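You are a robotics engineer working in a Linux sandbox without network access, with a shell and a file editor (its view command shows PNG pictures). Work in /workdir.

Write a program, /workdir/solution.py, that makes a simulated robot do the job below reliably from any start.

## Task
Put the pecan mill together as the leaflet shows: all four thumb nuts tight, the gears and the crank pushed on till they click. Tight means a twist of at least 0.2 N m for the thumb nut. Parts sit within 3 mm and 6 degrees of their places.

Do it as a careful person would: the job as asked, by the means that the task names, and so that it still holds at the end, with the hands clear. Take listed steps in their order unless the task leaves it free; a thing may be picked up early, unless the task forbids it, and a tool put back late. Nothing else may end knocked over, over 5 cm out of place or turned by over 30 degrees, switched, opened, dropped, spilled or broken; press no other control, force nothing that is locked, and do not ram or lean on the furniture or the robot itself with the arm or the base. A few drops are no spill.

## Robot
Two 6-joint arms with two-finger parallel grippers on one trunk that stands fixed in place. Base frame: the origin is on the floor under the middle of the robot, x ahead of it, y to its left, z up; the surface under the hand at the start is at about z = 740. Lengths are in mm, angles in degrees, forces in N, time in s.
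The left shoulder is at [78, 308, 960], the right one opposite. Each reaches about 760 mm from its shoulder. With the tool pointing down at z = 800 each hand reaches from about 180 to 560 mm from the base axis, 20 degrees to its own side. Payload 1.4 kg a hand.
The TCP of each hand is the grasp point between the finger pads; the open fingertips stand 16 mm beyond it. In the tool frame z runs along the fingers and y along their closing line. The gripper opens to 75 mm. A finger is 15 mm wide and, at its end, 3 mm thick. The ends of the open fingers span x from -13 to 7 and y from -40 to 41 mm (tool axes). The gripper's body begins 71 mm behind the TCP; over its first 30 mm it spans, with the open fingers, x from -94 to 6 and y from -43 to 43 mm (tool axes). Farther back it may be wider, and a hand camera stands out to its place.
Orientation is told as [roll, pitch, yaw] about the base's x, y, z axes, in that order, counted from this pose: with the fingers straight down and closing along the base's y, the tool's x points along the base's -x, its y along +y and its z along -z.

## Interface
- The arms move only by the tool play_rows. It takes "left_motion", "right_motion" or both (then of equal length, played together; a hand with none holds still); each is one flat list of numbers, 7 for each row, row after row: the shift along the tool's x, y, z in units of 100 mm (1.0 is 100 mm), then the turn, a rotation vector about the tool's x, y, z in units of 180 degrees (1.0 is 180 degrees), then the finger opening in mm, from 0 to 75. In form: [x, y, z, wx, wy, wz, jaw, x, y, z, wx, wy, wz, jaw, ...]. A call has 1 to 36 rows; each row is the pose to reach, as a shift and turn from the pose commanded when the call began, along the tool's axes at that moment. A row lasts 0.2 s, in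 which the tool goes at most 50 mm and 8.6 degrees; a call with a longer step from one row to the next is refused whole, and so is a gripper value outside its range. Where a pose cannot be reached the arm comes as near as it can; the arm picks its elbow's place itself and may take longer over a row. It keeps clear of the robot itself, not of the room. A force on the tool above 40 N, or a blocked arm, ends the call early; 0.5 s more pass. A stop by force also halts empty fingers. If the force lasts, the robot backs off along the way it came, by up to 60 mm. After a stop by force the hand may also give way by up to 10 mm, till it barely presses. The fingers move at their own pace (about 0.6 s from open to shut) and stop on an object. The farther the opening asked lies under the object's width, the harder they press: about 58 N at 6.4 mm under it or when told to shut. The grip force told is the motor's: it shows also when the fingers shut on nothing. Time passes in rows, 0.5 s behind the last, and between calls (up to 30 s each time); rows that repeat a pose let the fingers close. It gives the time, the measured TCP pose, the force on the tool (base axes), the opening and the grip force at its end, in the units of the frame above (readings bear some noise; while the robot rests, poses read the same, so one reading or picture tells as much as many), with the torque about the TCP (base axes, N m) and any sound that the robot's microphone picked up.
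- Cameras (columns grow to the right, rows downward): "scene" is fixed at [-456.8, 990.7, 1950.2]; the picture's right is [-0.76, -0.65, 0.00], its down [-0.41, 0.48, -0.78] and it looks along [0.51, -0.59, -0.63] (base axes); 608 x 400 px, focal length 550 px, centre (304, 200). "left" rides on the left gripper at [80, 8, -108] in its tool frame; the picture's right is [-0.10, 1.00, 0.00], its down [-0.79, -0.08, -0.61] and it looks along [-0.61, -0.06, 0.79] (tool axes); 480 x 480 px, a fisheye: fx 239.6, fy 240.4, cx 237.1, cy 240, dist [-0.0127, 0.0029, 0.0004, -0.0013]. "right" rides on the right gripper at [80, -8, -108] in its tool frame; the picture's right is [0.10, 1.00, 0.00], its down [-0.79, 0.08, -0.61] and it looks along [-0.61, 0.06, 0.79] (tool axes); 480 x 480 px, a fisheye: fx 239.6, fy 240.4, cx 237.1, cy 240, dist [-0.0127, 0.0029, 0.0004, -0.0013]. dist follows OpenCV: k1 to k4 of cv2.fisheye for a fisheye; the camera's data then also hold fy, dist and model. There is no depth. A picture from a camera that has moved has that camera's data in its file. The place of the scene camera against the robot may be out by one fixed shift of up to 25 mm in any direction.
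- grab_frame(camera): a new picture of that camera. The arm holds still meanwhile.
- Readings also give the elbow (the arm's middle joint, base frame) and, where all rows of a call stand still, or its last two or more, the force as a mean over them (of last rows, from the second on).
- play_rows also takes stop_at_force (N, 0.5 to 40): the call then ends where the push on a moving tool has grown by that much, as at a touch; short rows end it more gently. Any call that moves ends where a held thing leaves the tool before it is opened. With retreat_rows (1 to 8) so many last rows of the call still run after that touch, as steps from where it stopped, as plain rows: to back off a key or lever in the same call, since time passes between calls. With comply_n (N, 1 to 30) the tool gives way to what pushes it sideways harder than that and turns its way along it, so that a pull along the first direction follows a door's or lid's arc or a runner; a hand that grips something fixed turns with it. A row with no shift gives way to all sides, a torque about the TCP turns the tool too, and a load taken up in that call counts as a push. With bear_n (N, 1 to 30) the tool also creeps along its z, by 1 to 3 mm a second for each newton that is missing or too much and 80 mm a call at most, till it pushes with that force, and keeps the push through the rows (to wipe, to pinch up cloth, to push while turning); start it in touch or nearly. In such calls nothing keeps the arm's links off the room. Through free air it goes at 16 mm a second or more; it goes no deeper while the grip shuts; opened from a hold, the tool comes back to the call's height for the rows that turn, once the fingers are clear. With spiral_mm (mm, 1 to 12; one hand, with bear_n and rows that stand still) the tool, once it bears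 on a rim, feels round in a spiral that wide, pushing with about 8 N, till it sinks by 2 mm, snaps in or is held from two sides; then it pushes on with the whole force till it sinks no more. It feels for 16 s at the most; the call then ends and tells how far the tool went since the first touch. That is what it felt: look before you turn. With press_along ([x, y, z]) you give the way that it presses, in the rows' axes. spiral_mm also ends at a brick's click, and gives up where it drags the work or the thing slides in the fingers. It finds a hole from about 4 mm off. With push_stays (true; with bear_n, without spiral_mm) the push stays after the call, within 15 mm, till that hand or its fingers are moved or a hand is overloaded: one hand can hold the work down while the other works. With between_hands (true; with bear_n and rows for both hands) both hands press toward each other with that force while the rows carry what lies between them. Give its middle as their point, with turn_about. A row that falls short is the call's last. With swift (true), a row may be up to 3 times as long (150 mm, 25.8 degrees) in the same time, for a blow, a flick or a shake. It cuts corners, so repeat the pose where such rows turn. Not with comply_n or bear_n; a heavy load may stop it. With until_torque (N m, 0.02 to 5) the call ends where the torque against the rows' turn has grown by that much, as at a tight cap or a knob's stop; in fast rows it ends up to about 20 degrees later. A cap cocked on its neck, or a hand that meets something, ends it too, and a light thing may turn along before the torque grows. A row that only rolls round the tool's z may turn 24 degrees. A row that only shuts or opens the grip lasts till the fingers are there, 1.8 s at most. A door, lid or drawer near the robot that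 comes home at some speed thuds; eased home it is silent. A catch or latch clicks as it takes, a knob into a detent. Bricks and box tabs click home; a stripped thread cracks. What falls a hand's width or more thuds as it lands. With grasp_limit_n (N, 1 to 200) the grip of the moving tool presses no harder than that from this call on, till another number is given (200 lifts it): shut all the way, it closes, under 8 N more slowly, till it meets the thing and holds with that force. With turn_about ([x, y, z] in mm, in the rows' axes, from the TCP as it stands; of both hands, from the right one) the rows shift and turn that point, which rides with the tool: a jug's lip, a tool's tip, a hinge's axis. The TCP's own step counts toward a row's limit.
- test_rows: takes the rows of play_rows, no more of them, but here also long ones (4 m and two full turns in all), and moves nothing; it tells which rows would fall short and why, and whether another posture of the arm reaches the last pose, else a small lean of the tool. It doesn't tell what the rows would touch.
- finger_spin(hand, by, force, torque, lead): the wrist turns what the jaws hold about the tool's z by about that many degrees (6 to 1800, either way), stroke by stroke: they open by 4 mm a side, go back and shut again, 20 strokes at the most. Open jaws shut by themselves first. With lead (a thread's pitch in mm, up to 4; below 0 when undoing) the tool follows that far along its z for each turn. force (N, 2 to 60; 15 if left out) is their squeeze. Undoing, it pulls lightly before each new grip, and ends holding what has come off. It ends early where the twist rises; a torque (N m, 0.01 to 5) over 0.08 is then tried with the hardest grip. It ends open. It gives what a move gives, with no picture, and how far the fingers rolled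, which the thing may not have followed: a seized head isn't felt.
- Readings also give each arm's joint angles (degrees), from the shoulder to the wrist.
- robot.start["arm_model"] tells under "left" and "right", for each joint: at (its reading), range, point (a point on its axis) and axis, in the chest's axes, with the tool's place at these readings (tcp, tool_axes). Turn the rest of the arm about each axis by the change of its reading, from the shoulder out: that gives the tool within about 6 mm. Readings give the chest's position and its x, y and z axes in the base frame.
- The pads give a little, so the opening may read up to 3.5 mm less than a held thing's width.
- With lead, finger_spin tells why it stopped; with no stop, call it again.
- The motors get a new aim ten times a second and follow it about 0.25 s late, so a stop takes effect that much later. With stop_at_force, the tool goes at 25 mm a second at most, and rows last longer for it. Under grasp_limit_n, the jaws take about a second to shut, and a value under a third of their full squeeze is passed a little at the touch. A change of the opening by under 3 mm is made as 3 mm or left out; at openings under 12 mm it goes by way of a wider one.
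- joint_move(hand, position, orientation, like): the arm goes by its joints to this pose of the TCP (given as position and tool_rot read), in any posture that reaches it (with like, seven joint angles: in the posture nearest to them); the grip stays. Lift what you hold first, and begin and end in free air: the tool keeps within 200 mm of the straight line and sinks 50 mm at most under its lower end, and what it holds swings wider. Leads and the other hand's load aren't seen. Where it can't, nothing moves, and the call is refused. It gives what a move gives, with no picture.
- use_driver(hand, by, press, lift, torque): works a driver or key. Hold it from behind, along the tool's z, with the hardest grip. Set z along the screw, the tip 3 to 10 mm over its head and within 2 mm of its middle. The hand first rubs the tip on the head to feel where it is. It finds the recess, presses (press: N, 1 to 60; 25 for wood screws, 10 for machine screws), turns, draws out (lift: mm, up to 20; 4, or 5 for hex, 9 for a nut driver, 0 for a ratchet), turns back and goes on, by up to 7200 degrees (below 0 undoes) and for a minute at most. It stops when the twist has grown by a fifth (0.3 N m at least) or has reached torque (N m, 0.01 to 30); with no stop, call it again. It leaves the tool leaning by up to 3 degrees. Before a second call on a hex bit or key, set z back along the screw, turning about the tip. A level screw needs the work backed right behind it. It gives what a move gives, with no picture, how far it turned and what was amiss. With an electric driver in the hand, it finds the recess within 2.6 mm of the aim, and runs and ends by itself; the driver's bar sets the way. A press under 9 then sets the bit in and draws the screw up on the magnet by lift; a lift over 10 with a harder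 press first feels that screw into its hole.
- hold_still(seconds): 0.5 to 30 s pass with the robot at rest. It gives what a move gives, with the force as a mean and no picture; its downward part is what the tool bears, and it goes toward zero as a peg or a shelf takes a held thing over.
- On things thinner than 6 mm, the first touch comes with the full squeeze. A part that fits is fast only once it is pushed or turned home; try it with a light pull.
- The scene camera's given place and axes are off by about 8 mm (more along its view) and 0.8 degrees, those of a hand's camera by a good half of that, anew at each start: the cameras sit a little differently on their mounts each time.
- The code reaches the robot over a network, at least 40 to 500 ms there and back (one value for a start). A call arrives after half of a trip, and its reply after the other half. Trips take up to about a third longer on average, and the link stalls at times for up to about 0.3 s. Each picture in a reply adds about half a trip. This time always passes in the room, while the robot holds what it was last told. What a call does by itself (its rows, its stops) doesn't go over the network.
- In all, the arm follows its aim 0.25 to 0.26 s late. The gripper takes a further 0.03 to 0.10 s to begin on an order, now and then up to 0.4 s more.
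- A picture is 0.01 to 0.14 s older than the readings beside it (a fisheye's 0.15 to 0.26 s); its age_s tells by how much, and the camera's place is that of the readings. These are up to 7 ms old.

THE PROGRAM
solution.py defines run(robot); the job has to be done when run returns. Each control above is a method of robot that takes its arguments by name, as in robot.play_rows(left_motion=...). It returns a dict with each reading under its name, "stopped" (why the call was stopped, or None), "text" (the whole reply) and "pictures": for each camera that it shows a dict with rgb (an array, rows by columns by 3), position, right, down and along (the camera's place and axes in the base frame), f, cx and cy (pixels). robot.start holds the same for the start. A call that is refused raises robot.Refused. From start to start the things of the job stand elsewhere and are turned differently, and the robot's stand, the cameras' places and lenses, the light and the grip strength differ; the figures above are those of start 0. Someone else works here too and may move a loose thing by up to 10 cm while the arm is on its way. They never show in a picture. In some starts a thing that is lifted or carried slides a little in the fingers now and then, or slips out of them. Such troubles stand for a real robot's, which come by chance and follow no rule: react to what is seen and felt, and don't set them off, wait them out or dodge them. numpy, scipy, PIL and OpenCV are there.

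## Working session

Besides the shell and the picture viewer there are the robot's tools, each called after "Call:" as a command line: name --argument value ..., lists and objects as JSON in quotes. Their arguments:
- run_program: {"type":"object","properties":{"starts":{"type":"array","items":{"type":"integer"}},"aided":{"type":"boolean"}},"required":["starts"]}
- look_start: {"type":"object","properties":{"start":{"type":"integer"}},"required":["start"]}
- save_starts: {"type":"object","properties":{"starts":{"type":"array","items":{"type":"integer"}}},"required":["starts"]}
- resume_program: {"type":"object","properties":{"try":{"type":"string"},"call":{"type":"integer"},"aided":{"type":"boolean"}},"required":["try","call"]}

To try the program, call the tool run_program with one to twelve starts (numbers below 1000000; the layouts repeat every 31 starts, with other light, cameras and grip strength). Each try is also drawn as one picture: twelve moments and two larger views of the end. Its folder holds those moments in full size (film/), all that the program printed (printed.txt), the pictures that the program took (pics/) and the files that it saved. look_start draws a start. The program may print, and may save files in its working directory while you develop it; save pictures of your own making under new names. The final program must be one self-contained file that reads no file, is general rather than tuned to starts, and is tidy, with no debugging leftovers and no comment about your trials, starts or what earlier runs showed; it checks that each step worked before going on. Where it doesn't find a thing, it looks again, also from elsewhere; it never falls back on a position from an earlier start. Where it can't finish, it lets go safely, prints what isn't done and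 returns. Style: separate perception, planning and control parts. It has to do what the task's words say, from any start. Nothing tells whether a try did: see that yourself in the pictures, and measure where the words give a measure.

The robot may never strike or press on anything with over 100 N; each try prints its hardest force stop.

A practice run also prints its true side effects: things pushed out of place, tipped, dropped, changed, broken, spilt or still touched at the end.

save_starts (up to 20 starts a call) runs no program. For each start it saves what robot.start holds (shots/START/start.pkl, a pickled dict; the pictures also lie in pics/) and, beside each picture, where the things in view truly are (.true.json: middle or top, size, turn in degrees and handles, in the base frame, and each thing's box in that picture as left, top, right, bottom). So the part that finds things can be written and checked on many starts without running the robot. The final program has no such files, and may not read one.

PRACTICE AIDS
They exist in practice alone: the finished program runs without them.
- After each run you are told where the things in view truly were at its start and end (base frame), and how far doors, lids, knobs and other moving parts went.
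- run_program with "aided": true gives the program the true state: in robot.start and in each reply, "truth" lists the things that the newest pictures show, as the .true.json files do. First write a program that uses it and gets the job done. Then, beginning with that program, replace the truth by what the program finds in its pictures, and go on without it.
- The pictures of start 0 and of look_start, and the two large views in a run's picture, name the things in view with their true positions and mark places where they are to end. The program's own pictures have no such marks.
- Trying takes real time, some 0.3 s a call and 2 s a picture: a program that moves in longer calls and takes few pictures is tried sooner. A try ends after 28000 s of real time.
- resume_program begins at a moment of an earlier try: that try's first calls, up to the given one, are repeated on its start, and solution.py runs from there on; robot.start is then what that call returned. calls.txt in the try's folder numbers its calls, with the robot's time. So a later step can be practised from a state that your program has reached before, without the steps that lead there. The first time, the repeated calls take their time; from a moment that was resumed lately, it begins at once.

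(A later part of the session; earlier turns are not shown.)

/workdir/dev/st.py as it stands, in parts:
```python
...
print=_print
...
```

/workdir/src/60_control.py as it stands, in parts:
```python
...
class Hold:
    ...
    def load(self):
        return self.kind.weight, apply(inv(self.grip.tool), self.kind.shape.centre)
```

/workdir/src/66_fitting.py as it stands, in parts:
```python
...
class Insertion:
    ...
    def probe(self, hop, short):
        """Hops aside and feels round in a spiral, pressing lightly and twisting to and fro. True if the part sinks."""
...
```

```bash
cd /workdir; cat src/60_control.py src/62_shop.py
```

```text
# ---------------------------------------------------------------- control: one arm

STIFFNESS = np.array([80.0, 80.0, 80.0, 10.0, 10.0, 10.0])  # N m a radian
FRICTION = np.array([0.22, 0.7, 0.42, 0.45, 0.45, 0.45])  # degrees by which each joint trails its aim


class Trouble(Exception):
    """A step has not worked out."""


class Stopped(Trouble):
    """The robot has ended a move early."""


class NoWay(Trouble):
    """A hand cannot get to a pose."""


class MillAstray(Trouble):
    """The mill does not show where it should."""


class PartAstray(Trouble):
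    def __init__(self, part):
        super().__init__(f"the {part.kind.name} is not where it was")
        self.part = part


class Link:
    """The robot, with its newest readings and the sounds that it has heard."""

    def __init__(self, robot):
        self.robot, self.reply, self.heard = robot, robot.start, ""

    def play(self, **arguments):
        self.reply = self.robot.play_rows(**arguments)
        self.heard += "".join(line for line in self.reply["text"].splitlines() if "heard" in line)
        count_call(self.reply)  #D
        return self.reply["stopped"] or ("out of reach" in self.reply["text"] and "out of reach")

    def settle(self, hand):
        """Makes the pose that a hand is told to keep the one that it has."""
        with suppress(self.robot.Refused):
            self.reply = self.robot.joint_move(hand=hand, position=list(self.reply[f"{hand}_position"]),
                                               orientation=list(self.reply[f"{hand}_tool_rot"]))

    def picture(self, camera):
        count_call(None)  #D
        return self.robot.grab_frame(camera=camera)["pictures"][camera]


class Hand:
    """One arm and its gripper. Poses are true ones; `aim` is what the soft joints were last told."""

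    def __init__(self, link, name):
        self.link, self.name, self.side, self.jaw, self.hold = link, name, SIDES[name], OPEN, None
        self.aim, self.goal, self.trim = self.joints, self.joints, np.zeros(6)
        self.arm = Arm(self.side, inv(self.read_pose) @ camera_pose(link.reply["pictures"][name]))

    def read(self, what):
        return np.array(self.link.reply[f"{self.name}_{what}"], float)

    @property
    def read_pose(self):
        rotation = Rotation.from_euler("xyz", self.read("tool_rot"), degrees=True).as_matrix()
        return pose(self.read("position"), rotation * (-1, 1, -1))

    @property
    def joints(self):
        told = np.delete(self.read("joint angles"), 2)
        return told + np.clip(np.nan_to_num(solve(self.side, self.read_pose) - told), -0.05, 0.05)

    @property
    def tool(self):
        return self.arm.tool(self.joints)

    @property
    def width(self):
        return float(self.read("grip_width"))

    def twist(self, axis):
        """The torque that the hand bears about the z axis of a pose."""
        lever = (self.tool - axis)[:3, 3] / 1000
        return (self.read("wrist_torque") + np.cross(lever, self.read("force"))) @ axis[:3, 2]

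    def rows(self, aims, jaws):
        here = inv(chain(self.side, self.aim)[1])
        steps = pose_step(here @ chain(self.side, np.array(aims))[1])
        return np.c_[steps / (100, 100, 100, 180, 180, 180), jaws].ravel().tolist()

    def fine_steps(self, aims, last, millimetres=48.0, degrees=8.4):
        """For each aim the steps through joint space, each short enough for a row, that lead to it."""
        steps = []
        for aim in aims:
            for count in range(1, 200):
                way = last + np.linspace(0, 1, count + 1)[:, None] * (aim - last)
                tools = chain(self.side, way)[1]
                far, wide = gap(tools[:-1], tools[1:])
                if far.max() < millimetres and wide.max() < degrees:
                    break
            steps.append(way[1:])
            last = aim
        return steps

    def play(self, aims, jaw=None):
        """Runs through joint aims, with one opening for all or for each."""
        steps = self.fine_steps(np.clip(aims, LIMITS[:, 0], LIMITS[:, 1]), self.aim)
        jaws = np.broadcast_to(np.clip(self.jaw if jaw is None else jaw, 0, OPEN), len(steps))
        aims, jaws = np.vstack(steps), np.repeat(jaws, [len(s) for s in steps])
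        for k in range(0, len(aims), 36):
            rows = slice(k, k + 36)
            stop = self.link.play(**{f"{self.name}_motion": self.rows(aims[rows], jaws[rows])})
            self.aim, self.jaw = aims[rows][-1], float(jaws[rows][-1])
            if stop:
                log("  STOP", self.name, "at", self.joints, "rows", aims[rows][0], aims[rows][-1], [l for l in self.link.reply["text"].splitlines() if "reach" in l or "stop" in l][:2])  #D
                if not self.link.reply["stopped"]:
                    self.link.settle(self.name)
                self.aim = self.goal = self.joints
                raise Stopped(f"the {self.name} arm stopped: {stop}")

    def straining(self, joints, force, torque=(0, 0, 0)):
        """The aim at which the arm bears its load at a joint position, and exerts a force and a torque."""
        if np.isnan(joints).any():
            raise Trouble(f"the {self.name} arm is too short")
        weight, centre = self.hold.load if self.hold else (0.0, np.zeros(3))
        lever = chain(self.side, joints)[1][:3, :3] @ centre / 1000
        wrench = np.r_[force + weight * Z, torque + np.cross(lever, weight * Z)]
        return joints + self.trim + np.degrees(jacobian(self.side, joints).T @ wrench / STIFFNESS)

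    def follow(self, way, force=(0, 0, 0), jaw=None):
        """Runs through joint positions, aiming beyond each by the joints' friction."""
        aims, at, lead = [], self.joints, np.zeros(6)
        for joints in way:
            moving = abs(joints - at) > 0.08
            at, lead = np.where(moving, joints, at), np.where(moving, np.sign(joints - at) * FRICTION, lead)
            aims.append(self.straining(joints, force) + lead)
        self.goal = np.array(way[-1])
        self.play(aims, jaw)

    def travel(self, waypoints, jaw=None, pace=35.0):
        """Goes through joint waypoints, so many mm a row, slowing down at each."""
        self.trim, way = np.zeros(6), [self.goal]
        for steps in self.fine_steps(waypoints, self.goal, pace, pace / 5.4):
            way += list(steps[:-1])
            way += [way[-1] + (steps[-1] - way[-1]) * share for share in (0.55, 0.8, 0.93, 1.0)]
        self.follow(way[1:], jaw=jaw)

    def glide(self, *tools, pace=4.0, **options):
        """Moves the tool straight through poses, so many mm a row."""
        way = []
        for start, end in zip([self.arm.tool(self.goal), *tools], tools):
            far, wide = gap(start, end)
            way += [blend(start, end, s) for s in np.linspace(0, 1, int(max(far, 2 * wide) / pace) + 2)[1:]]
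        self.follow(self.arm.joints(np.array(way + way[-1:])), **options)

    def arrive(self, tool, way_in, within=0.8):
        """Comes to a pose along a short way, again and again, trimming the aim by what it misses."""
        across = np.eye(3) - 0.75 * np.outer(unit(way_in), unit(way_in))
        for _ in range(4):
            self.glide(shift(*-way_in) @ tool, tool, pace=3)
            if np.linalg.norm(across @ (self.tool - tool)[:3, 3]) < within:
                break
            self.trim = np.clip(self.trim + 0.8 * (self.goal - self.joints), -1, 1)

    def lean(self, tool, force, torque=(0, 0, 0)):
        """Builds up a push at a pose."""
        goal = self.arm.joints(tool)
        last, aim, self.goal = self.aim, self.straining(goal, force, torque), goal
        self.play([last + (aim - last) * min(1, k / 4) for k in range(1, 7)])

    def relax(self):
        """Stops pushing, where the hand is."""
        self.trim = np.zeros(6)
        self.lean(self.tool, np.zeros(3))

    def grip(self, jaw):
        self.play([self.aim] * 2, jaw)

    def withdraw(self, distance=50.0):
        """Draws back along the fingers, as far as the arm allows."""
        tools = backed(self.arm.tool(self.goal)[None], np.linspace(0, distance, 11))[0]
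        free = (leeway(self.arm.joints(tools)) > 0) & (clearance(carried(tools, hand_balls(OPEN)), [(ROBOT, np.eye(4))], floor=0) > -3)
        with suppress(Stopped):
            self.glide(tools[max(np.cumprod(free).sum() - 1, 0)], pace=6)

    def look(self):
        return View(self.link.picture(self.name), self.arm, self.width)


class Hold:
    """A part in a hand: the grip as it was meant, as it was taken, and as the newest picture shows it."""

    def __init__(self, arm, part, grip, miss):
        self.arm, self.part, self.kind, self.meant = arm, part, part.kind, grip
        self.taken = grip.tool @ step_pose(miss * (1, 0, 1, 0, 1, 0))  # shutting fingers centre a part and square it
        self.grip, self.cost, self.match = grip._replace(tool=self.taken), 0.0, 0.75
        self.doubt = 2.0 if part.kind in (WHITE, BLUE) else 1.0  # bearings show only their narrow sides

    @property
    def load(self):
        return self.kind.weight, apply(inv(self.grip.tool), self.kind.shape.centre)
# ---------------------------------------------------------------- control: getting about and looking round

UNKNOWN = [(ROBOT, np.eye(4)), (Shape([box((-500, 1500), (-900, 900), (700, OVERHEAD - 30))]), np.eye(4))]
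SLIM = 4.0  # the opening at which the fingers hide the least
GAZE = (250, 300, 360)  # distances to look from


class Shop:
    """Both hands, and what they know of the bench."""

    def __init__(self, robot):
        self.link = Link(robot)
        self.hands = [Hand(self.link, name) for name in SIDES]
        self.arms = [hand.arm for hand in self.hands]
        self.calibration, self.bench, self.chance = Calibration(self.arms), None, np.random.default_rng(0)

    def hand(self, arm):
        return self.hands[self.arms.index(arm)]

    def other(self, hand):
        return self.hands[hand is self.hands[0]]

    def lacking(self):
        return self.bench.lacking(*[hand.hold for hand in self.hands if hand.hold])

    @staticmethod
    def balls(hand, jaw=0.0):
        """Balls round a hand and what it holds, in tool axes."""
        held = [carried(inv(hand.hold.grip.tool), hand.hold.kind.balls)] if hand.hold else []
        return np.vstack([hand_balls(round(max(jaw, hand.width))), *held])

    def body(self, hand):
        """A hand with its arm as an obstacle to the other."""
        return Balls(np.vstack([carried(hand.tool, self.balls(hand)), arm_balls(hand.side, hand.joints)])), np.eye(4)

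    def go(self, hand, goal, jaw=None):
        """Takes a hand round all that is known to a pose or to joint angles."""
        goal = hand.arm.joints(goal) if goal.ndim == 2 else goal
        obstacles = (self.bench.obstacles() if self.bench else UNKNOWN) + [self.body(self.other(hand))]
        for clutter in (self.bench.clutter if self.bench else [], []) if leeway(goal) > -1 else ():
            way, room = route(hand.arm, hand.goal, goal, self.balls(hand, jaw or 0), obstacles + clutter, self.chance)
            if way:
                return hand.travel(way, jaw, min(35, 10 + room))
        raise NoWay(f"the {hand.name} hand finds no way")

    def park(self, hand):
        if abs(hand.goal - PARK).max() > 5:
            self.go(hand, PARK)

    def call(self, arm):
        """The hand of an arm, with the other one out of its way."""
        hand = self.hand(arm)
        self.park(self.other(hand))
        return hand

    def vantages(self, hand, spot, distances, screens):
        """Joint positions, well clear of all that is known, at which a hand sees a spot past some screens."""
        choices = lookouts(hand.arm, spot, distances, TABLE + 120)
        tools, obstacles = hand.arm.tool(choices), self.bench.obstacles() + self.bench.clutter
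        obstacles += [self.body(other) for other in self.hands if other.hold]
        clear = np.isfinite(strain(hand.arm, tools[:, None], OPEN, obstacles, 4.0))
        clear &= clearance(carried(tools, hand_balls(OPEN)), obstacles) > 25
        for shape, place in screens:
            target = apply(inv(place), [spot])
            if shape.depth(target)[0] > 5 and shape.radius > 50:
                clear[clear] = [not shape.hides(target, eye, 4.0)[0] for eye in (inv(place) @ tools[clear] @ hand.arm.mount)[:, :3, 3]]
        return choices[clear]

    def gaze(self, hand, spot, count):
        """Up to so many pictures of a spot, from unlike sides."""
        if self.bench:
            choices = self.vantages(hand, spot, GAZE, self.bench.things() if spot[2] < TABLE + 80 else [])
        else:
            choices = lookouts(hand.arm, spot, GAZE)
        views = []
        for joints in spread_out(choices, SURVEY, min(count, len(choices))):
            with suppress(Stopped, NoWay):
                self.go(self.call(hand.arm), joints, SLIM)
                views.append(hand.look())
        return views

    def gaze_near(self, spot, count):
        """Pictures of a spot by the free hand that is nearer to it, and by the other if these are too few."""
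        views = []
        for hand in sorted(self.hands, key=lambda hand: -hand.side * spot[1]):
            if not hand.hold and len(views) < count:
                views += self.gaze(hand, spot, count - len(views))
        return views

    def overview(self):
        views = []
        for hand in self.hands:
            if not hand.hold:
                for joints in SURVEY:
                    self.go(self.call(hand.arm), joints, SLIM)
                    views.append(hand.look())
        return views

    def fit_mounts(self, start):
        """Finds how the cameras sit on the hands."""
        views = []
        for hand in self.hands:
            own = [View(start["pictures"][hand.name], hand.arm, hand.width)]
            hand.travel([PARK], OPEN)
            own.append(hand.look())
            hand.arm.mount = inv(max((fit_mount(view) for view in own), key=lambda fit: fit.score).place)
            views += own
        return views

    def locate_mill(self, views):
        """Finds the frame from closer pictures of where some pictures show red. These are added to them."""
        for count in (4, 7):
            spot = spot_mill(views)[0]
            close = [view for hand in self.hands if not hand.hold for view in self.gaze(hand, spot + 90 * Z, count)]
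            views += close
            mill = find_mill(close, spot, self.calibration) if close else None
            if mill:
                return mill
        raise Trouble("the mill's frame is not to be found")

    def survey(self):
        """Finds the frame, the parts and the free room on the bench."""
        views = self.fit_mounts(self.link.robot.start) + self.overview()
        mill = self.locate_mill(views)
        finds, doubtful = take_stock(views, KIT, Bench(mill.place), self.calibration)
        places = settle(finds, self.calibration)
        self.bench = Bench(mill.place)
        for find, place in zip(finds, places):
            self.bench.add(find.kind, place)
        log("stock", self.bench.mill[:2, 3], round(yaw_of(self.bench.mill)), "lacking", [k.name for k in self.lacking()], [a.errors for a in self.arms])  #D
        self.chart(views)
        if self.lacking():
            self.search(doubtful, views)
            self.chart(views)

    def chart(self, views):
        self.bench.chart(bare_share(views, self.bench.things() + [(CHEST, np.eye(4))]) > 0.5)

    def search(self, spots, views=None):
        """Looks for the lacking parts: at some spots, and then wherever the pictures show the least."""
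        views, around = ([], spots[0] if spots else None) if views is None else (views, None)
        for attempt in range(4):
            if attempt == 2 and around is not None or not (spots or views):
                views, around = views + self.overview(), None
            if attempt or around is None:
                spots = spots[:2] + list(least_seen(views, self.bench, 2, around))
            for spot in spots:
                views += self.gaze_near(np.r_[spot[:2], TABLE + 10], 3)
            finds, spots = take_stock(views, self.lacking(), self.bench, self.calibration, around)
            for find in finds:
                self.bench.add(find.kind, find.place)
            log("search", attempt, len(views), [(f.kind.name, f.place[:3, 3].round(), round(f.score, 2)) for f in finds], "doubtful", np.round(spots))  #D
            if not self.lacking():
                return

    def look_at_mill(self, hand, view, sideways=3.0, yaw=1.0):
        """The mill's place as a hand sees it from where it is, which is what counts for that hand's next moves."""
        held = [(hand.hold.kind.shape, hand.tool @ inv(hand.hold.grip.tool))] if hand.hold else []
        mill, match = sight_mill(view, self.bench, self.calibration, held, sideways, yaw)
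        log("  mill", hand.name, round(match, 2), pose_step(inv(self.bench.mill) @ mill))  #D
        if match < 0.4:
            raise MillAstray("the mill is not where it was")
        far, wide = gap(upright(mill), self.bench.mill)
        if far > 6 or wide > 2.5:
            self.bench.mill = upright(mill)
        return mill
```

```bash
cd /workdir; cat src/64_handling.py src/70_job.py; cat dev/w.py
```

```text
# ---------------------------------------------------------------- control: picking up, laying down, handing over

def has_hold(hand, width):
    return max(0.6, width - 5.5) < hand.width < width + 3.5


def check_hold(hand, view):
    """Measures how a part sits in the fingers. True if it has slid in them."""
    hold = hand.hold
    if not has_hold(hand, hold.grip.width):
        raise Trouble(f"the {hold.kind.name} is no longer in the {hand.name} hand")
    tool, match, slid = sight_held(view, hold.kind, hold.taken, hold.doubt, hold.match)
    log("  held", round(match, 2), "SLID" * slid, pose_step(inv(hold.taken) @ tool), "w", hand.width)  #D
    if slid or match < 0.5: note(view, f"held {match:.2f}", (hold.kind.shape, inv(tool @ hand.arm.mount), [view.hand]))  #D
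    hold.grip, hold.match = hold.grip._replace(tool=tool), match
    if slid:
        hold.taken, hold.doubt = tool, 2.0
    return slid


def close_in(shop, pick, doubt, sure, screens=()):
    """Brings the open fingers round a part, looking twice on the way, and shuts them."""
    hand, part, planned = shop.hand(pick.arm), pick.part, pick.part.place
    relative = inv(planned) @ pick.place @ pick.grip.tool
    approach, things = -55 * (planned @ relative)[:3, 2], shop.bench.things(part) + list(screens)
    shop.go(hand, shift(*approach) @ planned @ relative, pick.jaw)
    for share, pace in ((0.25, 8), (0, 3)):
        view = hand.look()
        seen, match = sight_part(view, part.kind, part.place, things, doubt + shop.calibration.doubt(view, part.place))
        log("  see", part.kind.name, round(match, 2), pose_step(inv(part.place) @ seen))  #D
        if match < (sure if share else 0.8 * sure):
            raise PartAstray(part)
        part.place = seen
        if part in shop.bench.loose and gap(planned, seen)[0] > 12:
            raise Trouble(f"the {part.kind.name} lies a little elsewhere")
        hand.glide(shift(*share * approach) @ seen @ relative, pace=pace)
    miss = pose_step(inv(part.place @ relative) @ hand.tool)
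    if miss[2] > -6:
        hand.grip(0)
    log("  shut", miss, "w", hand.width)  #D
    if not has_hold(hand, pick.grip.width):
        part.missed.append(part.place @ relative)
        hand.grip(pick.jaw)
        hand.glide(shift(*approach) @ hand.tool)
        raise Trouble(f"the fingers have missed the {part.kind.name}")
    hand.hold = Hold(hand.arm, part, pick.grip, miss)
    return hand


def take(shop, pick):
    """Picks a part up from the bench."""
    log("take", pick.part.kind.name, pick.part.place[:3, 3].round(), pick.arm.side, "cost", round(pick.cost, 1), "jaw", pick.jaw, "z", (pick.place @ pick.grip.tool)[:3, 2])  #D
    shop.call(pick.arm)
    hand = close_in(shop, pick, bench_doubt(pick.part.place, 6, pick.part.kind.lift, 4), 0.85)
    shop.bench.loose.remove(pick.part)
    hand.glide(shift(z=40) @ hand.arm.tool(hand.goal), pace=6)
    check_hold(hand, hand.look())
    return hand


def let_go(hand, slack=SEAT_SLACK + 2):
    """Opens the fingers where they are, without a jerk."""
    width, hand.hold = hand.hold.grip.width, None
    hand.relax()
    hand.grip(min(OPEN, width + slack))


def lay_down(shop, hand, place):
    log("lay", hand.hold.kind.name, place[:3, 3].round())  #D
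    hold = hand.hold
    shop.go(hand, shift(z=40) @ place @ hold.grip.tool)
    if check_hold(hand, hand.look()):
        raise Trouble(f"the {hold.kind.name} has slid in the fingers")
    hand.glide(shift(z=4) @ place @ hold.grip.tool)
    hand.glide(shift(z=-1) @ place @ hold.grip.tool, pace=1.5, force=-1.2 * Z)
    log("  down", pose_step(inv(place) @ hand.tool @ inv(hold.grip.tool)))  #D
    let_go(hand, PICK_SLACK)
    hold.part.place = place
    shop.bench.loose.append(hold.part)
    hand.withdraw(55)


def hand_over(shop, giver, put):
    log("hand over", giver.hold.kind.name, "to grip", put.taker.grip.width)  #D
    shop.go(giver, put.place @ giver.hold.grip.tool)
    if check_hold(giver, giver.look()):
        raise Trouble(f"the {giver.hold.kind.name} has slid in the fingers")
    part = giver.hold.part
    part.place = giver.tool @ inv(giver.hold.grip.tool)
    pick = put.taker._replace(part=part, place=part.place @ inv(put.place) @ put.taker.place)
    taker = close_in(shop, pick, spread(3, 3, 3, 2, 2, 2), 0.55, [(hand_shape(round(giver.width)), giver.tool)])
    taker.relax()
    let_go(giver, 8)
    giver.withdraw()
    shop.park(giver)
    check_hold(taker, taker.look())


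def holder(shop):
    return next((hand for hand in shop.hands if hand.hold), None)


def set_aside(shop, hand, mill, kept_free):
    """Lays a held part down where it is out of the way."""
    put = plan_aside(shop.arms, shop.bench, [hand.hold], mill, kept_free, -1.0)
    if not put.hold:
        raise Trouble(f"there is no room for the {hand.hold.kind.name}")
    lay_down(shop, hand, put.place)


def move_aside(shop, part, mill, kept_free):
    """Moves a loose part out of the way, if a hand can. The mill is to stand at a place."""
    for clutter in (shop.bench.clutter, []):
        holds = any_picks(shop.arms, part, shop.bench.obstacles(part) + clutter)
        put = plan_aside(shop.arms, shop.bench, holds, mill, kept_free) if holds else NO_PUT
        if put.hold:
            set_aside(shop, take(shop, put.hold), mill, kept_free)
            return True
    return False


def regrasp(shop, hand, seat):
    bench = shop.bench
    onward = seat_costs(shop.arms, seat, bench.mill, bench.obstacles())
    for clutter in (bench.clutter, []):
        put = plan_regrasp(shop.arms, bench, [hand.hold], onward, bench.obstacles() + clutter, -1.0)
        if put.hold:
            return hand_over(shop, hand, put) if put.taker else lay_down(shop, hand, put.place)
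    raise Trouble(f"the {seat.kind.name} cannot be taken anew")


def fetch(shop, seat):
    """Gets a part into a hand with a grip that can seat it. Gives the hand, and the part's place in the mill's axes."""
    bench = shop.bench
    for _ in range(10):
        hand = holder(shop)
        if hand and hand.hold.kind is not seat.kind:
            set_aside(shop, hand, bench.mill, footprint((LANE, bench.mill)))
        elif hand:
            stop = best_stop(hand.hold, seat, bench)
            if stop is not None:
                return hand, stop
            regrasp(shop, hand, seat)
        elif not any(part.kind is seat.kind for part in bench.loose):
            shop.search([])
            if seat.kind in shop.lacking():
                raise Trouble(f"the {seat.kind.name} is not to be found")
        elif pick := plan_fetch(shop.arms, bench, seat):
            take(shop, pick)
        else:
            blocker = find_blocker(shop.arms, bench, seat)
            near = [(Shape([barrel(110, (0, 1))]), upright(part.place)) for part in bench.loose if part.kind is seat.kind]
            kept_free = np.any([footprint(thing) for thing in near + [(LANE, bench.mill)]], axis=0)
            if not (blocker and move_aside(shop, blocker, bench.mill, kept_free)):
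                raise Trouble(f"no hand can bring the {seat.kind.name} to its place")
    raise Trouble(f"no good grip on the {seat.kind.name} is to be had")
# ---------------------------------------------------------------- the job

def recover(shop, trouble):
    """Brings the hands and what is known of the bench in order again after a step has gone wrong."""
    spots = []
    if isinstance(trouble, PartAstray):
        shop.bench.loose = [part for part in shop.bench.loose if part is not trouble.part]
        spots.append(trouble.part.place[:3, 3])
    for hand in shop.hands:
        if hand.hold and not has_hold(hand, hand.hold.grip.width):
            spots.append(hand.tool[:3, 3])
            hand.hold = None
        if not hand.hold and abs(hand.goal - PARK).max() > 5:
            if hand.jaw == 0:
                hand.grip(hand.width + 12)
            hand.withdraw(30)
    if isinstance(trouble, MillAstray):
        shop.bench.mill = shop.locate_mill(shop.gaze_near(shop.bench.mill[:3, 3] + 90 * Z, 3)).place
    if spots and shop.lacking():
        shop.search(spots)


def attempt(shop, step, *arguments):
    """Does a step, and tries again when it goes wrong."""
    trouble = None
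    for _ in range(6):
        try:
            if trouble and shop.bench:
                recover(shop, trouble)
            return step(shop, *arguments)
        except Trouble as new:
            trouble = new
            print(f"Trying again: {trouble}.")
            log("TROUBLE", trouble, trace=True)  #D
    raise trouble


def steps():
    """The job's steps in the leaflet's order, each with what it is called."""
    yield "finding the parts", Shop.survey
    yield "standing the frame within reach", stand_mill
    for seat in LEAFLET:
        yield f"putting the {seat.kind.name} in", put_in, BOX_START if seat is BOX_SEAT else seat
        if seat is BOX_SEAT:
            yield "sliding the catch box home", slide_box_home
        if seat in NUT_SEATS:
            yield "tightening the thumb nut", screw_down, seat


def clear_away(shop):
    """Lays down what is still held, and takes the hands out of the way."""
    if holder(shop):
        set_aside(shop, holder(shop), shop.bench.mill, False)
    for hand in shop.hands:
        shop.park(hand)


def run(robot):
    shop, left = Shop(robot), list(steps())
    shop, left = dev_begin(robot, shop, left)  #D
    try:
        while left:
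            dev_step(shop, left)  #D
            attempt(shop, *left[0][1:])
            left.pop(0)
    except Trouble as trouble:
        print(f"Giving up: {trouble}. Not done: {'; '.join(step[0] for step in left)}.")
    try:
        attempt(shop, clear_away)
    except Trouble as trouble:
        print(f"The hands are not clear: {trouble}.")
    if not left:
        print("The mill is put together.")
    dev_end(shop)  #D
# dev wrapper
import pickle,time,traceback,glob,io,sys
np.set_printoptions(precision=1,suppress=True,linewidth=250)
class DEV: calls=0; t=0; pics=0; shop=None; truth={}; resume=None; skip=(); aided=False; last=None
class DevStop(BaseException): pass
def count_call(reply):
    DEV.calls+=1
    if reply: DEV.t=reply['time']; DEV.t0=getattr(DEV,'t0',DEV.t)
    if reply and DEV.t-DEV.t0>getattr(DEV,'limit',2700): raise DevStop('time')
def _f(x):
    if isinstance(x,(list,tuple)): return '['+' '.join(_f(y) for y in x)+']'
    if isinstance(x,np.ndarray): return '['+' '.join(f'{v:.1f}' for v in x.ravel())+']'
    return str(x)
def log(*a,trace=False):
    s=f'{DEV.t:5.0f} '+' '.join(_f(x) for x in a)
    if trace: s+=' @'+'>'.join(f.name for f in traceback.extract_tb(sys.exc_info()[2])[1:])
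    open('log.txt','a').write(s+'\n')
    if a[0]=='TROUBLE':
        DEV.troubles=getattr(DEV,'troubles',0)+1
        if DEV.troubles>getattr(DEV,'patience',9): raise DevStop('troubles')
def note(v,tag,*items):
    im=cv2.resize(np.clip(v.rgb[:,:,::-1]*1.15,0,255).astype(np.uint8),None,fx=2,fy=2,interpolation=cv2.INTER_CUBIC)
    for k,it in enumerate(items):
        p,t=visible_edges(v,it[0],it[1],it[2] if len(it)>2 else ())
        for u,w in (v.project(apply(it[1],p))+.5)*2-.5: cv2.circle(im,(int(u*8),int(w*8)),5,[(0,255,0),(255,255,0),(255,0,255)][k%3],-1,cv2.LINE_AA,3)
    cv2.putText(im,f'{DEV.t:.0f} {tag}',(5,25),0,.8,(255,255,255),2); cv2.imwrite(f'n{DEV.t:04.0f}_{DEV.pics:03d}.jpg',im,[1,80]); DEV.pics+=1
def _truth(shop,names):
    if not DEV.aided: return []
    DEV.calls+=1; t=shop.link.robot.grab_frame(camera='scene')['truth']; t=t['things'] if isinstance(t,dict) else t
    return [x for x in t if any(n in x['name'] for n in names)]
def true_mill_now(shop): return [(t['centre'],t['yaw'],t['tilt']) for t in _truth(shop,['mill frame'])]
def true_seat(shop,seat,stop):
    T=_truth(shop,['mill frame',seat.kind.name]); f=[t for t in T if 'frame' in t['name']]
    if not f: return ''
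    W=flat_pose(*f[0]['centre'][:2],f[0]['yaw'],740)@shift(0,4,0); want=apply(stop,seat.kind.shape.centre)
    c=[(apply(inv(W),t['centre']),round(wrap(t['yaw']-f[0]['yaw'])),t['tilt'],t['foot_top_z']) for t in T if t is not f[0]]
    return ['TRUE',min(c,key=lambda c:np.linalg.norm(c[0]-want))] if c else ''
def true_nut(shop,seat): return true_seat(shop,seat,seat.place)
def _named():
    G=globals(); N={n:v for n,v in G.items() if isinstance(v,(Kind,Seat,Shape))}
    for k,s in enumerate(LEAFLET): N[f'L{k}']=s
    for n,v in list(N.items()):
        if isinstance(v,Kind): N[n+'.shape']=v.shape
    N.update({n:v for n,v in G.items() if isinstance(v,type)and v.__module__==Kind.__module__}); return N
def _save(shop,k):
    ids={id(v):n for n,v in _named().items()}; ids[id(shop.link.robot)]='robot'
    class P(pickle.Pickler):
        def persistent_id(s,o): return ids.get(id(o))
    r=shop.link.reply; shop.link.reply={k:v for k,v in r.items() if k not in('pictures','truth')}
    import zlib; b=io.BytesIO(); P(b).dump((shop,DEV.calls)); open(f'state{k:02d}.z','wb').write(zlib.compress(b.getvalue(),1)); shop.link.reply=r
def _load(robot,fn):
    import zlib; N=_named(); N['robot']=robot
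    class U(pickle.Unpickler):
        def persistent_load(s,n): return N[n]
    return U(io.BytesIO(zlib.decompress(open(fn,'rb').read()))).load()
def dev_begin(robot,shop,left):
    DEV.aided='truth' in robot.start; DEV.n=len(left)
    if DEV.resume:
        run_,k=DEV.resume; shop,DEV.calls=_load(robot,glob.glob(f'/workdir/runs/{run_}*/state{k:02d}.z')[0]); left=left[k:]
    return shop,left
def dev_step(shop,left):
    while left[0][1].__name__ in DEV.skip and len(left)>1: left.pop(0)
    k=DEV.n-len(left); log('STEP',k,left[0][0],'calls',DEV.calls,'cpu',round(time.process_time()))
    if k: _save(shop,k)
    if k==getattr(DEV,'until',99): dev_end(shop); raise Trouble('dev stop')
def dev_end(shop):
    import resource; log('END cpu',round(time.process_time()),'MB',resource.getrusage(0).ru_maxrss//1024)
_print=print
def print(*a):
    if not str(a[0]).startswith('Trying'): _print(str(a[0])[:(160 if not str(a[0]).startswith(' ') else 700)])
_Shop=Shop; _run=run
def run(robot):
    global Shop
    if DEV.resume:
        i=Shop.__init__; Shop.__init__=lambda s,r:None
    try: _run(robot)
    except DevStop as e: log('DEVSTOP',e); print('DEVSTOP',e); dev_end(None)
    except Exception: log('CRASH',traceback.format_exc()); print(traceback.format_exc()[-600:])
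```

```bash
cd /workdir; cat src/66_fitting.py
```

```text
# ---------------------------------------------------------------- control: work on the mill

DRAG_FORCE, DRAG_RADIUS = 9.0, 0.075  # the frame's friction on the bench (N), and how far from its middle that acts (m)


def grasp_mill(shop, hand, tool, jaw):
    """Shuts a hand on the mill at a pose in its axes. Gives the mill's place as that hand sees it."""
    shop.go(hand, shop.bench.mill @ tool @ shift(z=-50), jaw)
    planned = shop.bench.mill
    mill = shop.look_at_mill(hand, hand.look())
    if gap(planned, mill)[0] > 15:
        raise Trouble("the mill stands a little elsewhere")
    hand.glide(mill @ tool, pace=3)
    hand.grip(0)
    if hand.width < 0.6:
        raise Trouble("the fingers have missed the mill")
    return mill


def release_mill(hand, jaw):
    hand.relax()
    hand.grip(jaw)
    hand.withdraw()


def drag(shop, way):
    """Slides the frame along a way, or along as much of it as one grip allows."""
    bench = shop.bench
    arm, grip, count = plan_drag(shop.arms, way, bench.obstacles()[:1] + bench.things()[1:] + bench.clutter)
    if not arm:
        arm, grip, count = plan_drag(shop.arms, way, bench.obstacles()[:1] + bench.things()[1:])
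    if not arm:
        raise Trouble("no hand can move the mill")
    log("drag", arm.side, grip.width, count, len(way), "to", way[count - 1][:2, 3].round(), round(yaw_of(way[count - 1])))  #D
    hand = shop.call(arm)
    held = inv(upright(grasp_mill(shop, hand, grip.tool, grip.width + 18))) @ hand.tool
    places = [blend(a, b, share) for a, b in zip(way, way[1:count]) for share in (0.5, 1)]
    extra = np.zeros(3)
    try:
        for here, there in zip([way[0]] + places, places + places[-1:]):
            if here is not there:
                step, angle = (there - here)[:3, 3] / 1000, np.radians(wrap(yaw_of(there) - yaw_of(here)))
                rate = np.hypot(np.linalg.norm(step), DRAG_RADIUS * angle) + 1e-6
                force = DRAG_FORCE * step / rate
                torque = DRAG_FORCE * DRAG_RADIUS ** 2 * angle / rate + np.cross(-there[:3, :3] @ held[:3, 3] / 1000, force)[2]
            pull = force + np.r_[extra[:2], 6.0]
            hand.lean(there @ held, pull, (torque + extra[2]) * Z + np.cross(-0.025 * Z, pull))
            rise = (hand.tool - there @ held)[2, 3]
            miss = np.r_[(there @ held - hand.tool)[:2, 3], wrap(yaw_of(there) - yaw_of(hand.tool @ inv(held)))]
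            extra = np.clip(0.95 * extra + miss * (0.15, 0.15, 0.06), (-12, -12, -1.2), (12, 12, 1.2))
            log("  drag", miss, round(rise, 1), extra, hand.read("force"), hand.width, true_mill_now(shop))  #D
            if np.linalg.norm(miss[:2]) > 60:
                raise Trouble("the mill does not follow the hand")
            if rise > 10:  # it begins to tip
                hand.lean(shift(z=-rise) @ shift(*-0.1 * rise * force) @ hand.tool, np.zeros(3))
                break
    finally:
        bench.mill = upright(hand.tool @ inv(held))
        release_mill(hand, grip.width + 18)
    bench.mill = upright(shop.look_at_mill(hand, hand.look(), 8, 3))


def stand_mill(shop):
    """Stands the frame where the hands reach all its seats, and clears the room round it."""
    bench, goal = shop.bench, None
    for _ in range(12):
        if holder(shop):
            set_aside(shop, holder(shop), bench.mill, footprint((LANE, bench.mill)))
        shove = plan_shove(shop.arms, bench, goal)
        if not shove:
            raise Trouble("there is no place for the mill within reach")
        goal = shove.way[-1]
        log("shove", goal[:2, 3].round(), round(yaw_of(goal)), len(shove.way), [p.kind.name for p in shove.in_the_way])  #D
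        for part in dict.fromkeys(shove.in_the_way + stranded(shop.arms, bench, goal)):
            if not move_aside(shop, part, goal, shove.kept_free) and part in shove.in_the_way:
                bench.fixed.append(part)
        if any(part in bench.fixed for part in shove.in_the_way):
            goal = None
        elif sum(gap(bench.mill, goal)) > 0.1:
            drag(shop, shove.way)
        else:
            return
    raise Trouble("the mill does not come to its place")


HOPS = (0, 3, -3, 6, 0, -6)  # mm toward the camera, which tells a held part's distance the least


class Insertion:
    """A held part on its way into a seat."""

    def __init__(self, hand, seat, mill, stop):
        self.hand, self.seat, self.grip = hand, seat, hand.hold.grip.tool
        self.goal, self.out, self.probes = mill @ stop, mill[:3, :3] @ seat.out, 0
        self.across = unit(np.cross(self.out, (self.goal @ self.grip @ hand.arm.mount - self.goal)[:3, 3] + 0.1 * X))

    @property
    def short(self):
        return self.out @ (self.hand.tool @ inv(self.grip) - self.goal)[:3, 3]

    def go(self, short):
        self.hand.glide(shift(*short * self.out) @ self.goal @ self.grip, pace=2.5)

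    def probe(self, hop, short):
        """Hops aside and feels round in a spiral, pressing lightly and twisting to and fro. True if the part sinks."""
        step, shares = hop * np.cross(self.across, self.out), np.linspace(0, 1, 27)[1:]
        place = shift(*step + short * self.out) @ self.goal
        if self.probes:
            self.hand.glide(shift(*4 * self.out) @ self.hand.tool, shift(*4 * self.out) @ place @ self.grip, pace=2)
        places = [pose(place[:3, 3] + 4.5 * r * turn(self.out, angle) @ self.across,
                       turn(self.out, self.seat.twist * r * np.sin(np.radians(1.7 * angle))) @ place[:3, :3])
                  for r, angle in zip(np.sqrt(shares) * np.minimum(1, 13 * (1 - shares)), 810 * shares + 110 * self.probes)]
        self.hand.follow(self.hand.arm.joints(np.array(places) @ self.grip), -min(1.7 + 0.4 * self.probes, 3) * self.out)
        self.probes += 1
        log("  probe", hop, round(self.short, 1), self.goal[:3, :3].T @ (self.hand.tool @ inv(self.grip) - shift(*short * self.out) @ self.goal)[:3, 3])  #D
        if self.short < short - 3:
            self.goal = shift(*step) @ self.goal
        return self.short < short - 3

    def feel_in(self):
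        """Lets the part in along its way, feeling round wherever it catches. True if it gets there."""
        for _ in range(30):
            aim = max(self.short - 8, -3)
            self.go(aim)
            short = self.short
            log("  in", round(aim, 1), round(short, 1), self.goal[:3, :3].T @ (self.hand.tool @ inv(self.grip) - shift(*short * self.out) @ self.goal)[:3, 3])  #D
            if short > max(aim + 4, 2):
                if not any(self.probe(hop, short) for hop in HOPS[:6 if short > self.seat.play else 1] if self.probes < 10):
                    break
            elif aim == -3:
                break
        return self.short < self.seat.play

    def draw_out(self):
        """Draws the part back out with a light pull. False if it sticks."""
        while (short := self.short) < self.seat.lead - 4:
            self.go(min(short + 10, self.seat.lead + 3))
            log("  out", round(self.short, 1))  #D
            if self.short < short + 2:
                return False
        return True


def take_aim(shop, hand):
    """Measures the held part and the mill in one picture, and gives the mill's place."""
    view = hand.look()
    if check_hold(hand, view):
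        raise Trouble(f"the {hand.hold.kind.name} has slid in the fingers")
    return shop.look_at_mill(hand, view)


def look_from_aside(shop, hand, mill):
    """Lets the other hand measure a held part against the mill. A hand's own camera tells its distance and lean but roughly."""
    hold, helper, bench = hand.hold, shop.other(hand), shop.bench
    place, fingers = hand.tool @ inv(hold.grip.tool), (hand_shape(round(hand.width)), hand.tool)
    spot = apply(place, hold.kind.shape.centre)
    choices = shop.vantages(helper, spot, (170, 220, 280), bench.things())
    rays = spot - (helper.arm.tool(choices) @ helper.arm.mount)[:, :3, 3]
    merits = abs(unit(rays) @ hand.tool[:3, 1]) - np.linalg.norm(rays, axis=1) / 600
    for joints in choices[np.argsort(-merits)[:30:10]]:
        with suppress(NoWay, Stopped):
            shop.go(helper, joints, SLIM)
            view = helper.look()
            there, mill_match = sight_mill(view, bench, shop.calibration, [(hold.kind.shape, place), fingers])
            tool, match = sight_grip(view, hold.kind, hold.grip.tool, there @ inv(mill) @ hand.tool, fingers[0], bench.things())
            log("  aside", round(merits.max(), 2), round(mill_match, 2), round(match, 2), pose_step(inv(hold.grip.tool) @ tool))  #D
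            if mill_match > 0.45 and match > 0.75:
                hold.grip, hold.taken, hold.doubt = hold.grip._replace(tool=tool), tool, 0.3
                return


def insert(shop, hand, seat, stop):
    """Brings a held part to its stop. Gives the mill's place as the hand sees it."""
    hold, mill, mouth = hand.hold, shop.bench.mill, seat.lead * seat.out
    log("insert", seat.kind.name, hand.name, "z", (mill @ stop @ hold.grip.tool)[:3, 2])  #D

    def out_by(step):
        return mill @ shift(*step) @ stop @ hold.grip.tool

    shop.go(shop.call(hand.arm), out_by(seat.hover))
    for again in range(3):
        mill = take_aim(shop, hand)
        if again or hold.doubt > 1:
            look_from_aside(shop, hand, mill)
        hand.arrive(out_by(0.7 * mouth + 0.3 * seat.hover), 0.7 * mill[:3, :3] @ (mouth - seat.hover))
        mill = take_aim(shop, hand)
        hand.glide(out_by(0.2 * mouth + 0.8 * seat.hover), out_by(mouth), pace=3)
        log("  mouth", apply(inv(mill) @ hand.tool @ inv(hold.grip.tool), seat.kind.shape.centre), true_seat(shop, seat, shift(*mouth) @ stop))  #D
        insertion = Insertion(hand, seat, mill, stop)
        with suppress(Stopped):
            if insertion.feel_in():
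                return mill
        if not has_hold(hand, hold.grip.width):
            raise PartAstray(Part(seat.kind, mill @ stop))
        if not insertion.draw_out():
            return mill
        hand.glide(out_by(seat.hover), pace=3)
    raise Trouble(f"the {seat.kind.name} does not go in")


def look_at_seat(shop, view, seat, wanted):
    """The mill's place in a picture, and the step from a wanted place to a part that has been put in; None if it does not show."""
    bench = shop.bench
    mill = shop.look_at_mill(shop.hand(view.arm), view)
    seen, match = sight_part(view, seat.kind, mill @ bench.seated[seat], bench.things(seat), spread(2, 3, 3, 2, 2, 2))
    log("  confirm", seat.kind.name, round(match, 2), pose_step(inv(mill @ wanted) @ seen), true_seat(shop, seat, wanted))  #D
    return mill, pose_step(inv(mill @ wanted) @ seen) if match > 0.6 else None


def confirm(shop, seat, hand=None):
    """Looks whether a part that has been let go sits in its seat: from where a hand is, and else from elsewhere."""
    bench = shop.bench
    stop = bench.seated[seat]

    def sits(view):
        return look_at_seat(shop, view, seat, stop)[1] is not None

    if not (hand and sits(hand.look()) or any(map(sits, shop.gaze_near((bench.mill @ stop)[:3, 3], 3)))):
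        del bench.seated[seat]
        raise PartAstray(Part(seat.kind, bench.mill @ stop))


def put_in(shop, seat):
    """Fetches a part, brings it into its seat and lets it go there."""
    if seat in shop.bench.seated:
        return confirm(shop, seat)
    hand, stop = fetch(shop, seat)
    shop.link.heard = ""
    mill = insert(shop, hand, seat, stop)
    if seat in PRESS_SEATS:
        press_home(shop, hand, mill[:3, :3] @ seat.out)
        stop = shift(*-3 * seat.out) @ stop
    let_go(hand)
    shop.bench.seated[seat], shop.bench.turned[seat] = stop, 0.0
    hand.withdraw()
    confirm(shop, seat, hand)


def slide_box_home(shop):
    """Pushes the catch box all the way in with both fingertips, steering it to the middle."""
    bench = shop.bench
    if BOX_START not in bench.seated:
        put_in(shop, BOX_START)
    costs = seat_costs(shop.arms, BOX_PUSH, bench.mill, bench.obstacles(BOX_START))
    if costs.min() == np.inf:
        raise Trouble("no hand reaches the catch box's front")
    side, k = np.unravel_index(costs.argmin(), costs.shape)
    hand, push = shop.call(shop.arms[side]), BOX_PUSH.kind.grips[k]
    log("push", hand.name, (bench.mill @ push.tool)[:3, 2], round(costs.min(), 1))  #D
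    shop.go(hand, bench.mill @ shift(*BOX_PUSH.hover) @ BOX_SEAT.place @ push.tool, push.width + SEAT_SLACK)
    mill, offset = look_at_seat(shop, hand.look(), BOX_START, BOX_SEAT.place)
    if offset is None:
        offset = pose_step(inv(BOX_SEAT.place) @ bench.seated[BOX_START])
    way = [mill @ shift(share * offset[0], y) @ BOX_SEAT.place @ push.tool for share, y in ((1, offset[1]), (0, -6), (0, 2))]
    hand.glide(*way, pace=3)
    hand.lean(way[-1], 3 * mill[:3, 1])
    left = -(inv(mill) @ hand.tool @ inv(push.tool) - BOX_SEAT.place)[1, 3]
    if left > -7:
        bench.seated[BOX_START] = shift(y=-max(left, 0)) @ BOX_SEAT.place
    hand.withdraw(35)
    offset = look_at_seat(shop, hand.look(), BOX_START, BOX_SEAT.place)[1]
    log("  pushed", round(left, 1), offset)  #D
    if not (-7 < left < 2.5 or offset is not None and abs(offset[1]) < 2.5):
        raise Trouble("the catch box does not slide home")
    bench.seated[BOX_SEAT] = bench.seated.pop(BOX_START)


def press_home(shop, hand, out):
    """Pushes a held gear or crank on till it clicks, while the other hand steadies the mill by its hopper."""
    def clicked():
        return "snap" in shop.link.heard or "click" in shop.link.heard

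    if clicked():
        return
    bench, helper = shop.bench, shop.other(hand)
    hand.relax()
    hopper = Part(HOPPER, bench.mill @ bench.seated[HOPPER_SEAT])
    braces = picks([helper.arm], hopper, bench.obstacles(HOPPER_SEAT) + [shop.body(hand)])
    try:
        if braces:
            grasp_mill(shop, helper, inv(bench.mill) @ braces[0].place @ braces[0].grip.tool, braces[0].jaw)
            steady = helper.tool
        home = shift(*-3 * out) @ hand.tool
        for force in range(8, 36 if braces else 18, 4):
            if braces and force % 8 == 0:
                helper.lean(steady, 0.45 * (force + 4) * out - 14 * Z)
            hand.lean(home, -force * out)
            log("  press", force, bool(braces), (hand.tool - home)[:3, 3], hand.read("force"), (helper.tool - steady)[:3, 3] if braces else "", shop.link.heard)  #D
            if clicked():
                return
        raise Trouble(f"the {hand.hold.kind.name} does not click")
    finally:
        hand.relax()
        if braces:
            release_mill(helper, braces[0].jaw)
            shop.park(helper)


NUT_PITCH, NUT_RISE, TIGHT = 1.1, 7.0, 0.3  # mm a turn; mm from the thread's start to the plate; N m
LIGHT_JAW = 23.5  # holds a nut lightly enough to slip on it when it is snug


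class Strokes:
    """Clockwise strokes on a nut, through some of a sweep's poses."""

    def __init__(self, hand, seat, mill, sweep, turned):
        self.hand, self.axis, self.tools, self.at, self.turned = hand, mill @ seat.place, mill @ sweep.tools, sweep.entry, turned

    def make(self, first, last, jaw, anew=True):
        """Goes back with open fingers, if anew, and then forth. Gives the twist at the end, or None if the fingers have slipped off."""
        way = self.hand.arm.joints(shift(z=max(0.0, NUT_RISE - NUT_PITCH * self.turned)) @ self.tools)
        back = [self.at, *np.linspace(self.at, first, abs(self.at - first) + 1, dtype=int)] * anew
        forth = [first] * anew * (1 if jaw else 3) + list(range(first + 1, last + 1)) + [last]
        try:
            self.hand.follow(way[back + forth], jaw=[SWEEP_JAW] * len(back) + [jaw] * len(forth))
        except Stopped:
            self.at = int(abs(way - self.hand.joints).max(axis=1).argmin())
            return None
        self.at, self.turned = last, self.turned + (jaw < SWEEP_JAW) * (last - first) * SWEEP_STEP / 360
        return self.hand.twist(self.axis)

    def run_down(self):
        """Turns the nut with a light grip till it is snug."""
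        idle = self.make(0, len(self.tools) - 1, SWEEP_JAW) or 0.0
        while self.turned < 8:
            twist = self.make(0, len(self.tools) - 1, LIGHT_JAW)
            log("  stroke", round(self.turned, 1), twist and round(twist - idle, 2), "w", self.hand.width)  #D
            if twist is None or twist - idle > 0.12 and self.turned > 5:
                return

    def tighten(self):
        """Turns the nut with the hardest grip, bit by bit, till it resists enough. True if it does."""
        firsts = range(0, len(self.tools) - 2, 2)
        idle = [self.make(first, first + 2, SWEEP_JAW, not first) or 0.0 for first in firsts]
        for _ in range(4):
            rises = []
            for first, free in zip(firsts, idle):
                twist = self.make(first, first + 2, 0, not first)
                log("  hard", first, round(self.turned, 1), twist and round(twist - free, 2), "w", self.hand.width, true_nut(DEV.shop, DEV.seat))  #D
                if twist is None or self.hand.width < 19:
                    return False
                rises.append(twist - free)
                if rises[-1] > 1.4 * TIGHT or min([0, *rises][-2:]) > TIGHT:
                    return True
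        return False


def screw_down(shop, seat):
    """Runs a nut down its stud and tightens it."""
    bench = shop.bench
    if seat not in bench.seated:
        put_in(shop, seat)
    sweep = plan_sweep(shop.arms, seat, bench.mill, bench.obstacles(seat))
    if not sweep.arm:
        raise Trouble("no hand can turn the thumb nut")
    hand, entry = shop.call(sweep.arm), sweep.tools[sweep.entry]
    log("screw", hand.name, len(sweep.tools), "tilt", round(np.degrees(np.arccos(-entry[2, 2]))))  #D
    DEV.shop, DEV.seat = shop, seat  #D
    shop.go(hand, bench.mill @ shift(z=SWEEP_HOVER) @ entry, SWEEP_JAW)
    mill = shop.look_at_mill(hand, hand.look())
    hand.arrive(mill @ shift(z=NUT_RISE + 13) @ entry, -8 * Z)
    mill = shop.look_at_mill(hand, hand.look())
    hand.glide(mill @ shift(z=NUT_RISE) @ entry, pace=2.5)
    strokes = Strokes(hand, seat, mill, sweep, bench.turned.get(seat, 0.0))
    try:
        strokes.run_down()
        tight = strokes.turned > 5 and strokes.tighten()
    finally:
        bench.turned[seat] = min(strokes.turned, 5.5)
        hand.relax()
        hand.grip(SWEEP_JAW)
        hand.glide(*(mill @ sweep.tools[np.linspace(strokes.at, sweep.entry, 6).round().astype(int)]),
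                   mill @ shift(z=SWEEP_HOVER) @ entry, pace=8)
    bench.seated[seat] = seat.place
    confirm(shop, seat, hand)
    if not tight:
        raise Trouble("the thumb nut does not come tight")
```

```bash
cd /workdir; cat dev/probe2.py; cat dev/st.py dev/ed.py; python3 - <<'E'
import pickle,glob
for f in sorted(glob.glob('runs/039_*/probe.pkl')):
    out,body=pickle.load(open(f,'rb'))
    print(f,len(out),len(body))
    for o in out[:2]: print(o[-1][:500])
    for o in body[:2]: print(o[-1][:500])
    break
E
```

```text
import re,pickle
def log(*a,**k): pass
def count_call(r): pass
def allb(side,q,jaw):
    return np.concatenate([carried(chain(side,q)[1],hand_balls(jaw)),arm_balls(side,q)],axis=-2)
def sample(side,rng,lo,hi):
    while True:
        T=np.tile(np.eye(4),(200,1,1)); T[:,:3,:3]=Rotation.random(200,rng).as_matrix(); T[:,:3,3]=rng.uniform(lo,hi,(200,3))
        q=solve(side,T); ok=(leeway(q)>5)&(T[:,2,2]<0.2)
        if ok.any(): return q[ok][0]
def dist(a,b): return (cdist(a[:,:3],b[:,:3])-a[:,3:]-b[:,3]).min()
def run(robot):
    link=Link(robot); hands=[Hand(link,n) for n in SIDES]
    for h in hands: h.travel([PARK],40)
    L,R=hands; rng=np.random.default_rng(int(abs(robot.start['left_position'][0])*10)); out=[]; body=[]
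    while len(out)<110:
        qa=sample(1,rng,(340,-100,830),(560,100,1100)); qb=sample(-1,rng,(340,-100,830),(560,100,1100))
        ja,jb=rng.choice([4,24,40,70],2); A=allb(1,qa,ja)
        sw=np.arange(-60,15,.5); Q=qb+sw[:,None]*np.eye(6)[0]; d=np.array([dist(A,b) for b in allb(-1,Q,jb)])
        if d[0]<100 or d.min()>-25: continue
        i0=np.argmax(d<90); i1=np.argmax(d<-25); way=np.linspace(Q[i0],Q[i1],29)
        wl=np.vstack([np.linspace(L.aim,qa,5)[1:],np.tile(qa,(32,1))]); wr=np.vstack([np.linspace(R.aim,Q[0],6)[1:],np.linspace(Q[0],Q[i0],4)[1:-1],way])
        try: t=robot.test_rows(left_motion=L.rows(wl,np.full(36,float(ja))),right_motion=R.rows(wr,np.full(36,float(jb))))['text']
        except robot.Refused as e: t='refused '+str(e)
        out.append((qa,wr,ja,jb,t))
    while len(body)<70:
        q=sample(1,rng,(60,-100,800),(330,520,1250)); q0=np.array([10,15,90,50,90,0.]); q0[3:]=q[3:]
        way=np.vstack([np.linspace(L.aim,q0,7)[1:],np.linspace(q0,q,31)[1:]])
        try: t=robot.test_rows(left_motion=L.rows(way,np.full(36,20.)))['text']
        except robot.Refused as e: t='refused '+str(e)
        body.append((way,t))
    pickle.dump((out,body),open('probe.pkl','wb')); print(out[0][4][:300])
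# load a dev state offline:  shop=state('033_start96',2)
import sys,glob,types,os
os.chdir('/workdir')
M=types.ModuleType('solution'); sys.modules['solution']=M
src='\n'.join(open(f).read() for f in sorted(glob.glob('/workdir/src/*.py')))+open('/workdir/dev/w.py').read()
exec(compile(src,'sol','exec'),globals())
def log(*a,**k): print(*[_f(x) for x in a])
def note(*a): pass
print=_print
def state(run,k): return _load(None,glob.glob(f'/workdir/runs/{run}*/state{k:02d}.z')[0])[0]
import glob
def ed(old,new,count=1):
    hits=[f for f in glob.glob('/workdir/src/*.py')+['/workdir/dev/w.py'] if old in open(f).read()]
    assert len(hits)==1,(old[:60],hits)
    s=open(hits[0]).read(); assert count==0 or s.count(old)==count,(old[:60],s.count(old))
    open(hits[0],'w').write(s.replace(old,new))
def fn(name,new,indent=''):
    """replace a whole def/class by name"""
    import re
    pat=re.compile(r'^'+indent+r'(def|class) '+name+r'\b.*?(?=^\s*\n(?:\s*\n)*(?:'+(r' {0,%d}'%len(indent))+r')\S|\Z)',re.S|re.M)
    hits=[f for f in glob.glob('/workdir/src/*.py') if pat.search(open(f).read())]
    assert len(hits)==1,(name,hits)
    s=open(hits[0]).read(); assert len(pat.findall(s))==1,name
    open(hits[0],'w').write(pat.sub(lambda m:new.strip('\n')+'\n' if new.strip() else '',s))
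runs/039_start1/probe.pkl 110 70
right hand would fall short: row 20, 21, 22, 23, 24, 25, 26, 27, 28, 29, 30, 31, 32, 33, 34, 35, 36 (row 20: the arm would meet the other arm; short by 5.0 mm and 0.0 degrees; another posture of the arm reaches the last pose)
right hand would fall short: row 30, 31, 32, 33, 34, 35, 36 (row 30: the arm would meet the other arm; short by 10.0 mm and 1.0 degrees; another posture of the arm reaches the last pose)
every row is in reach
every row is in reach
```

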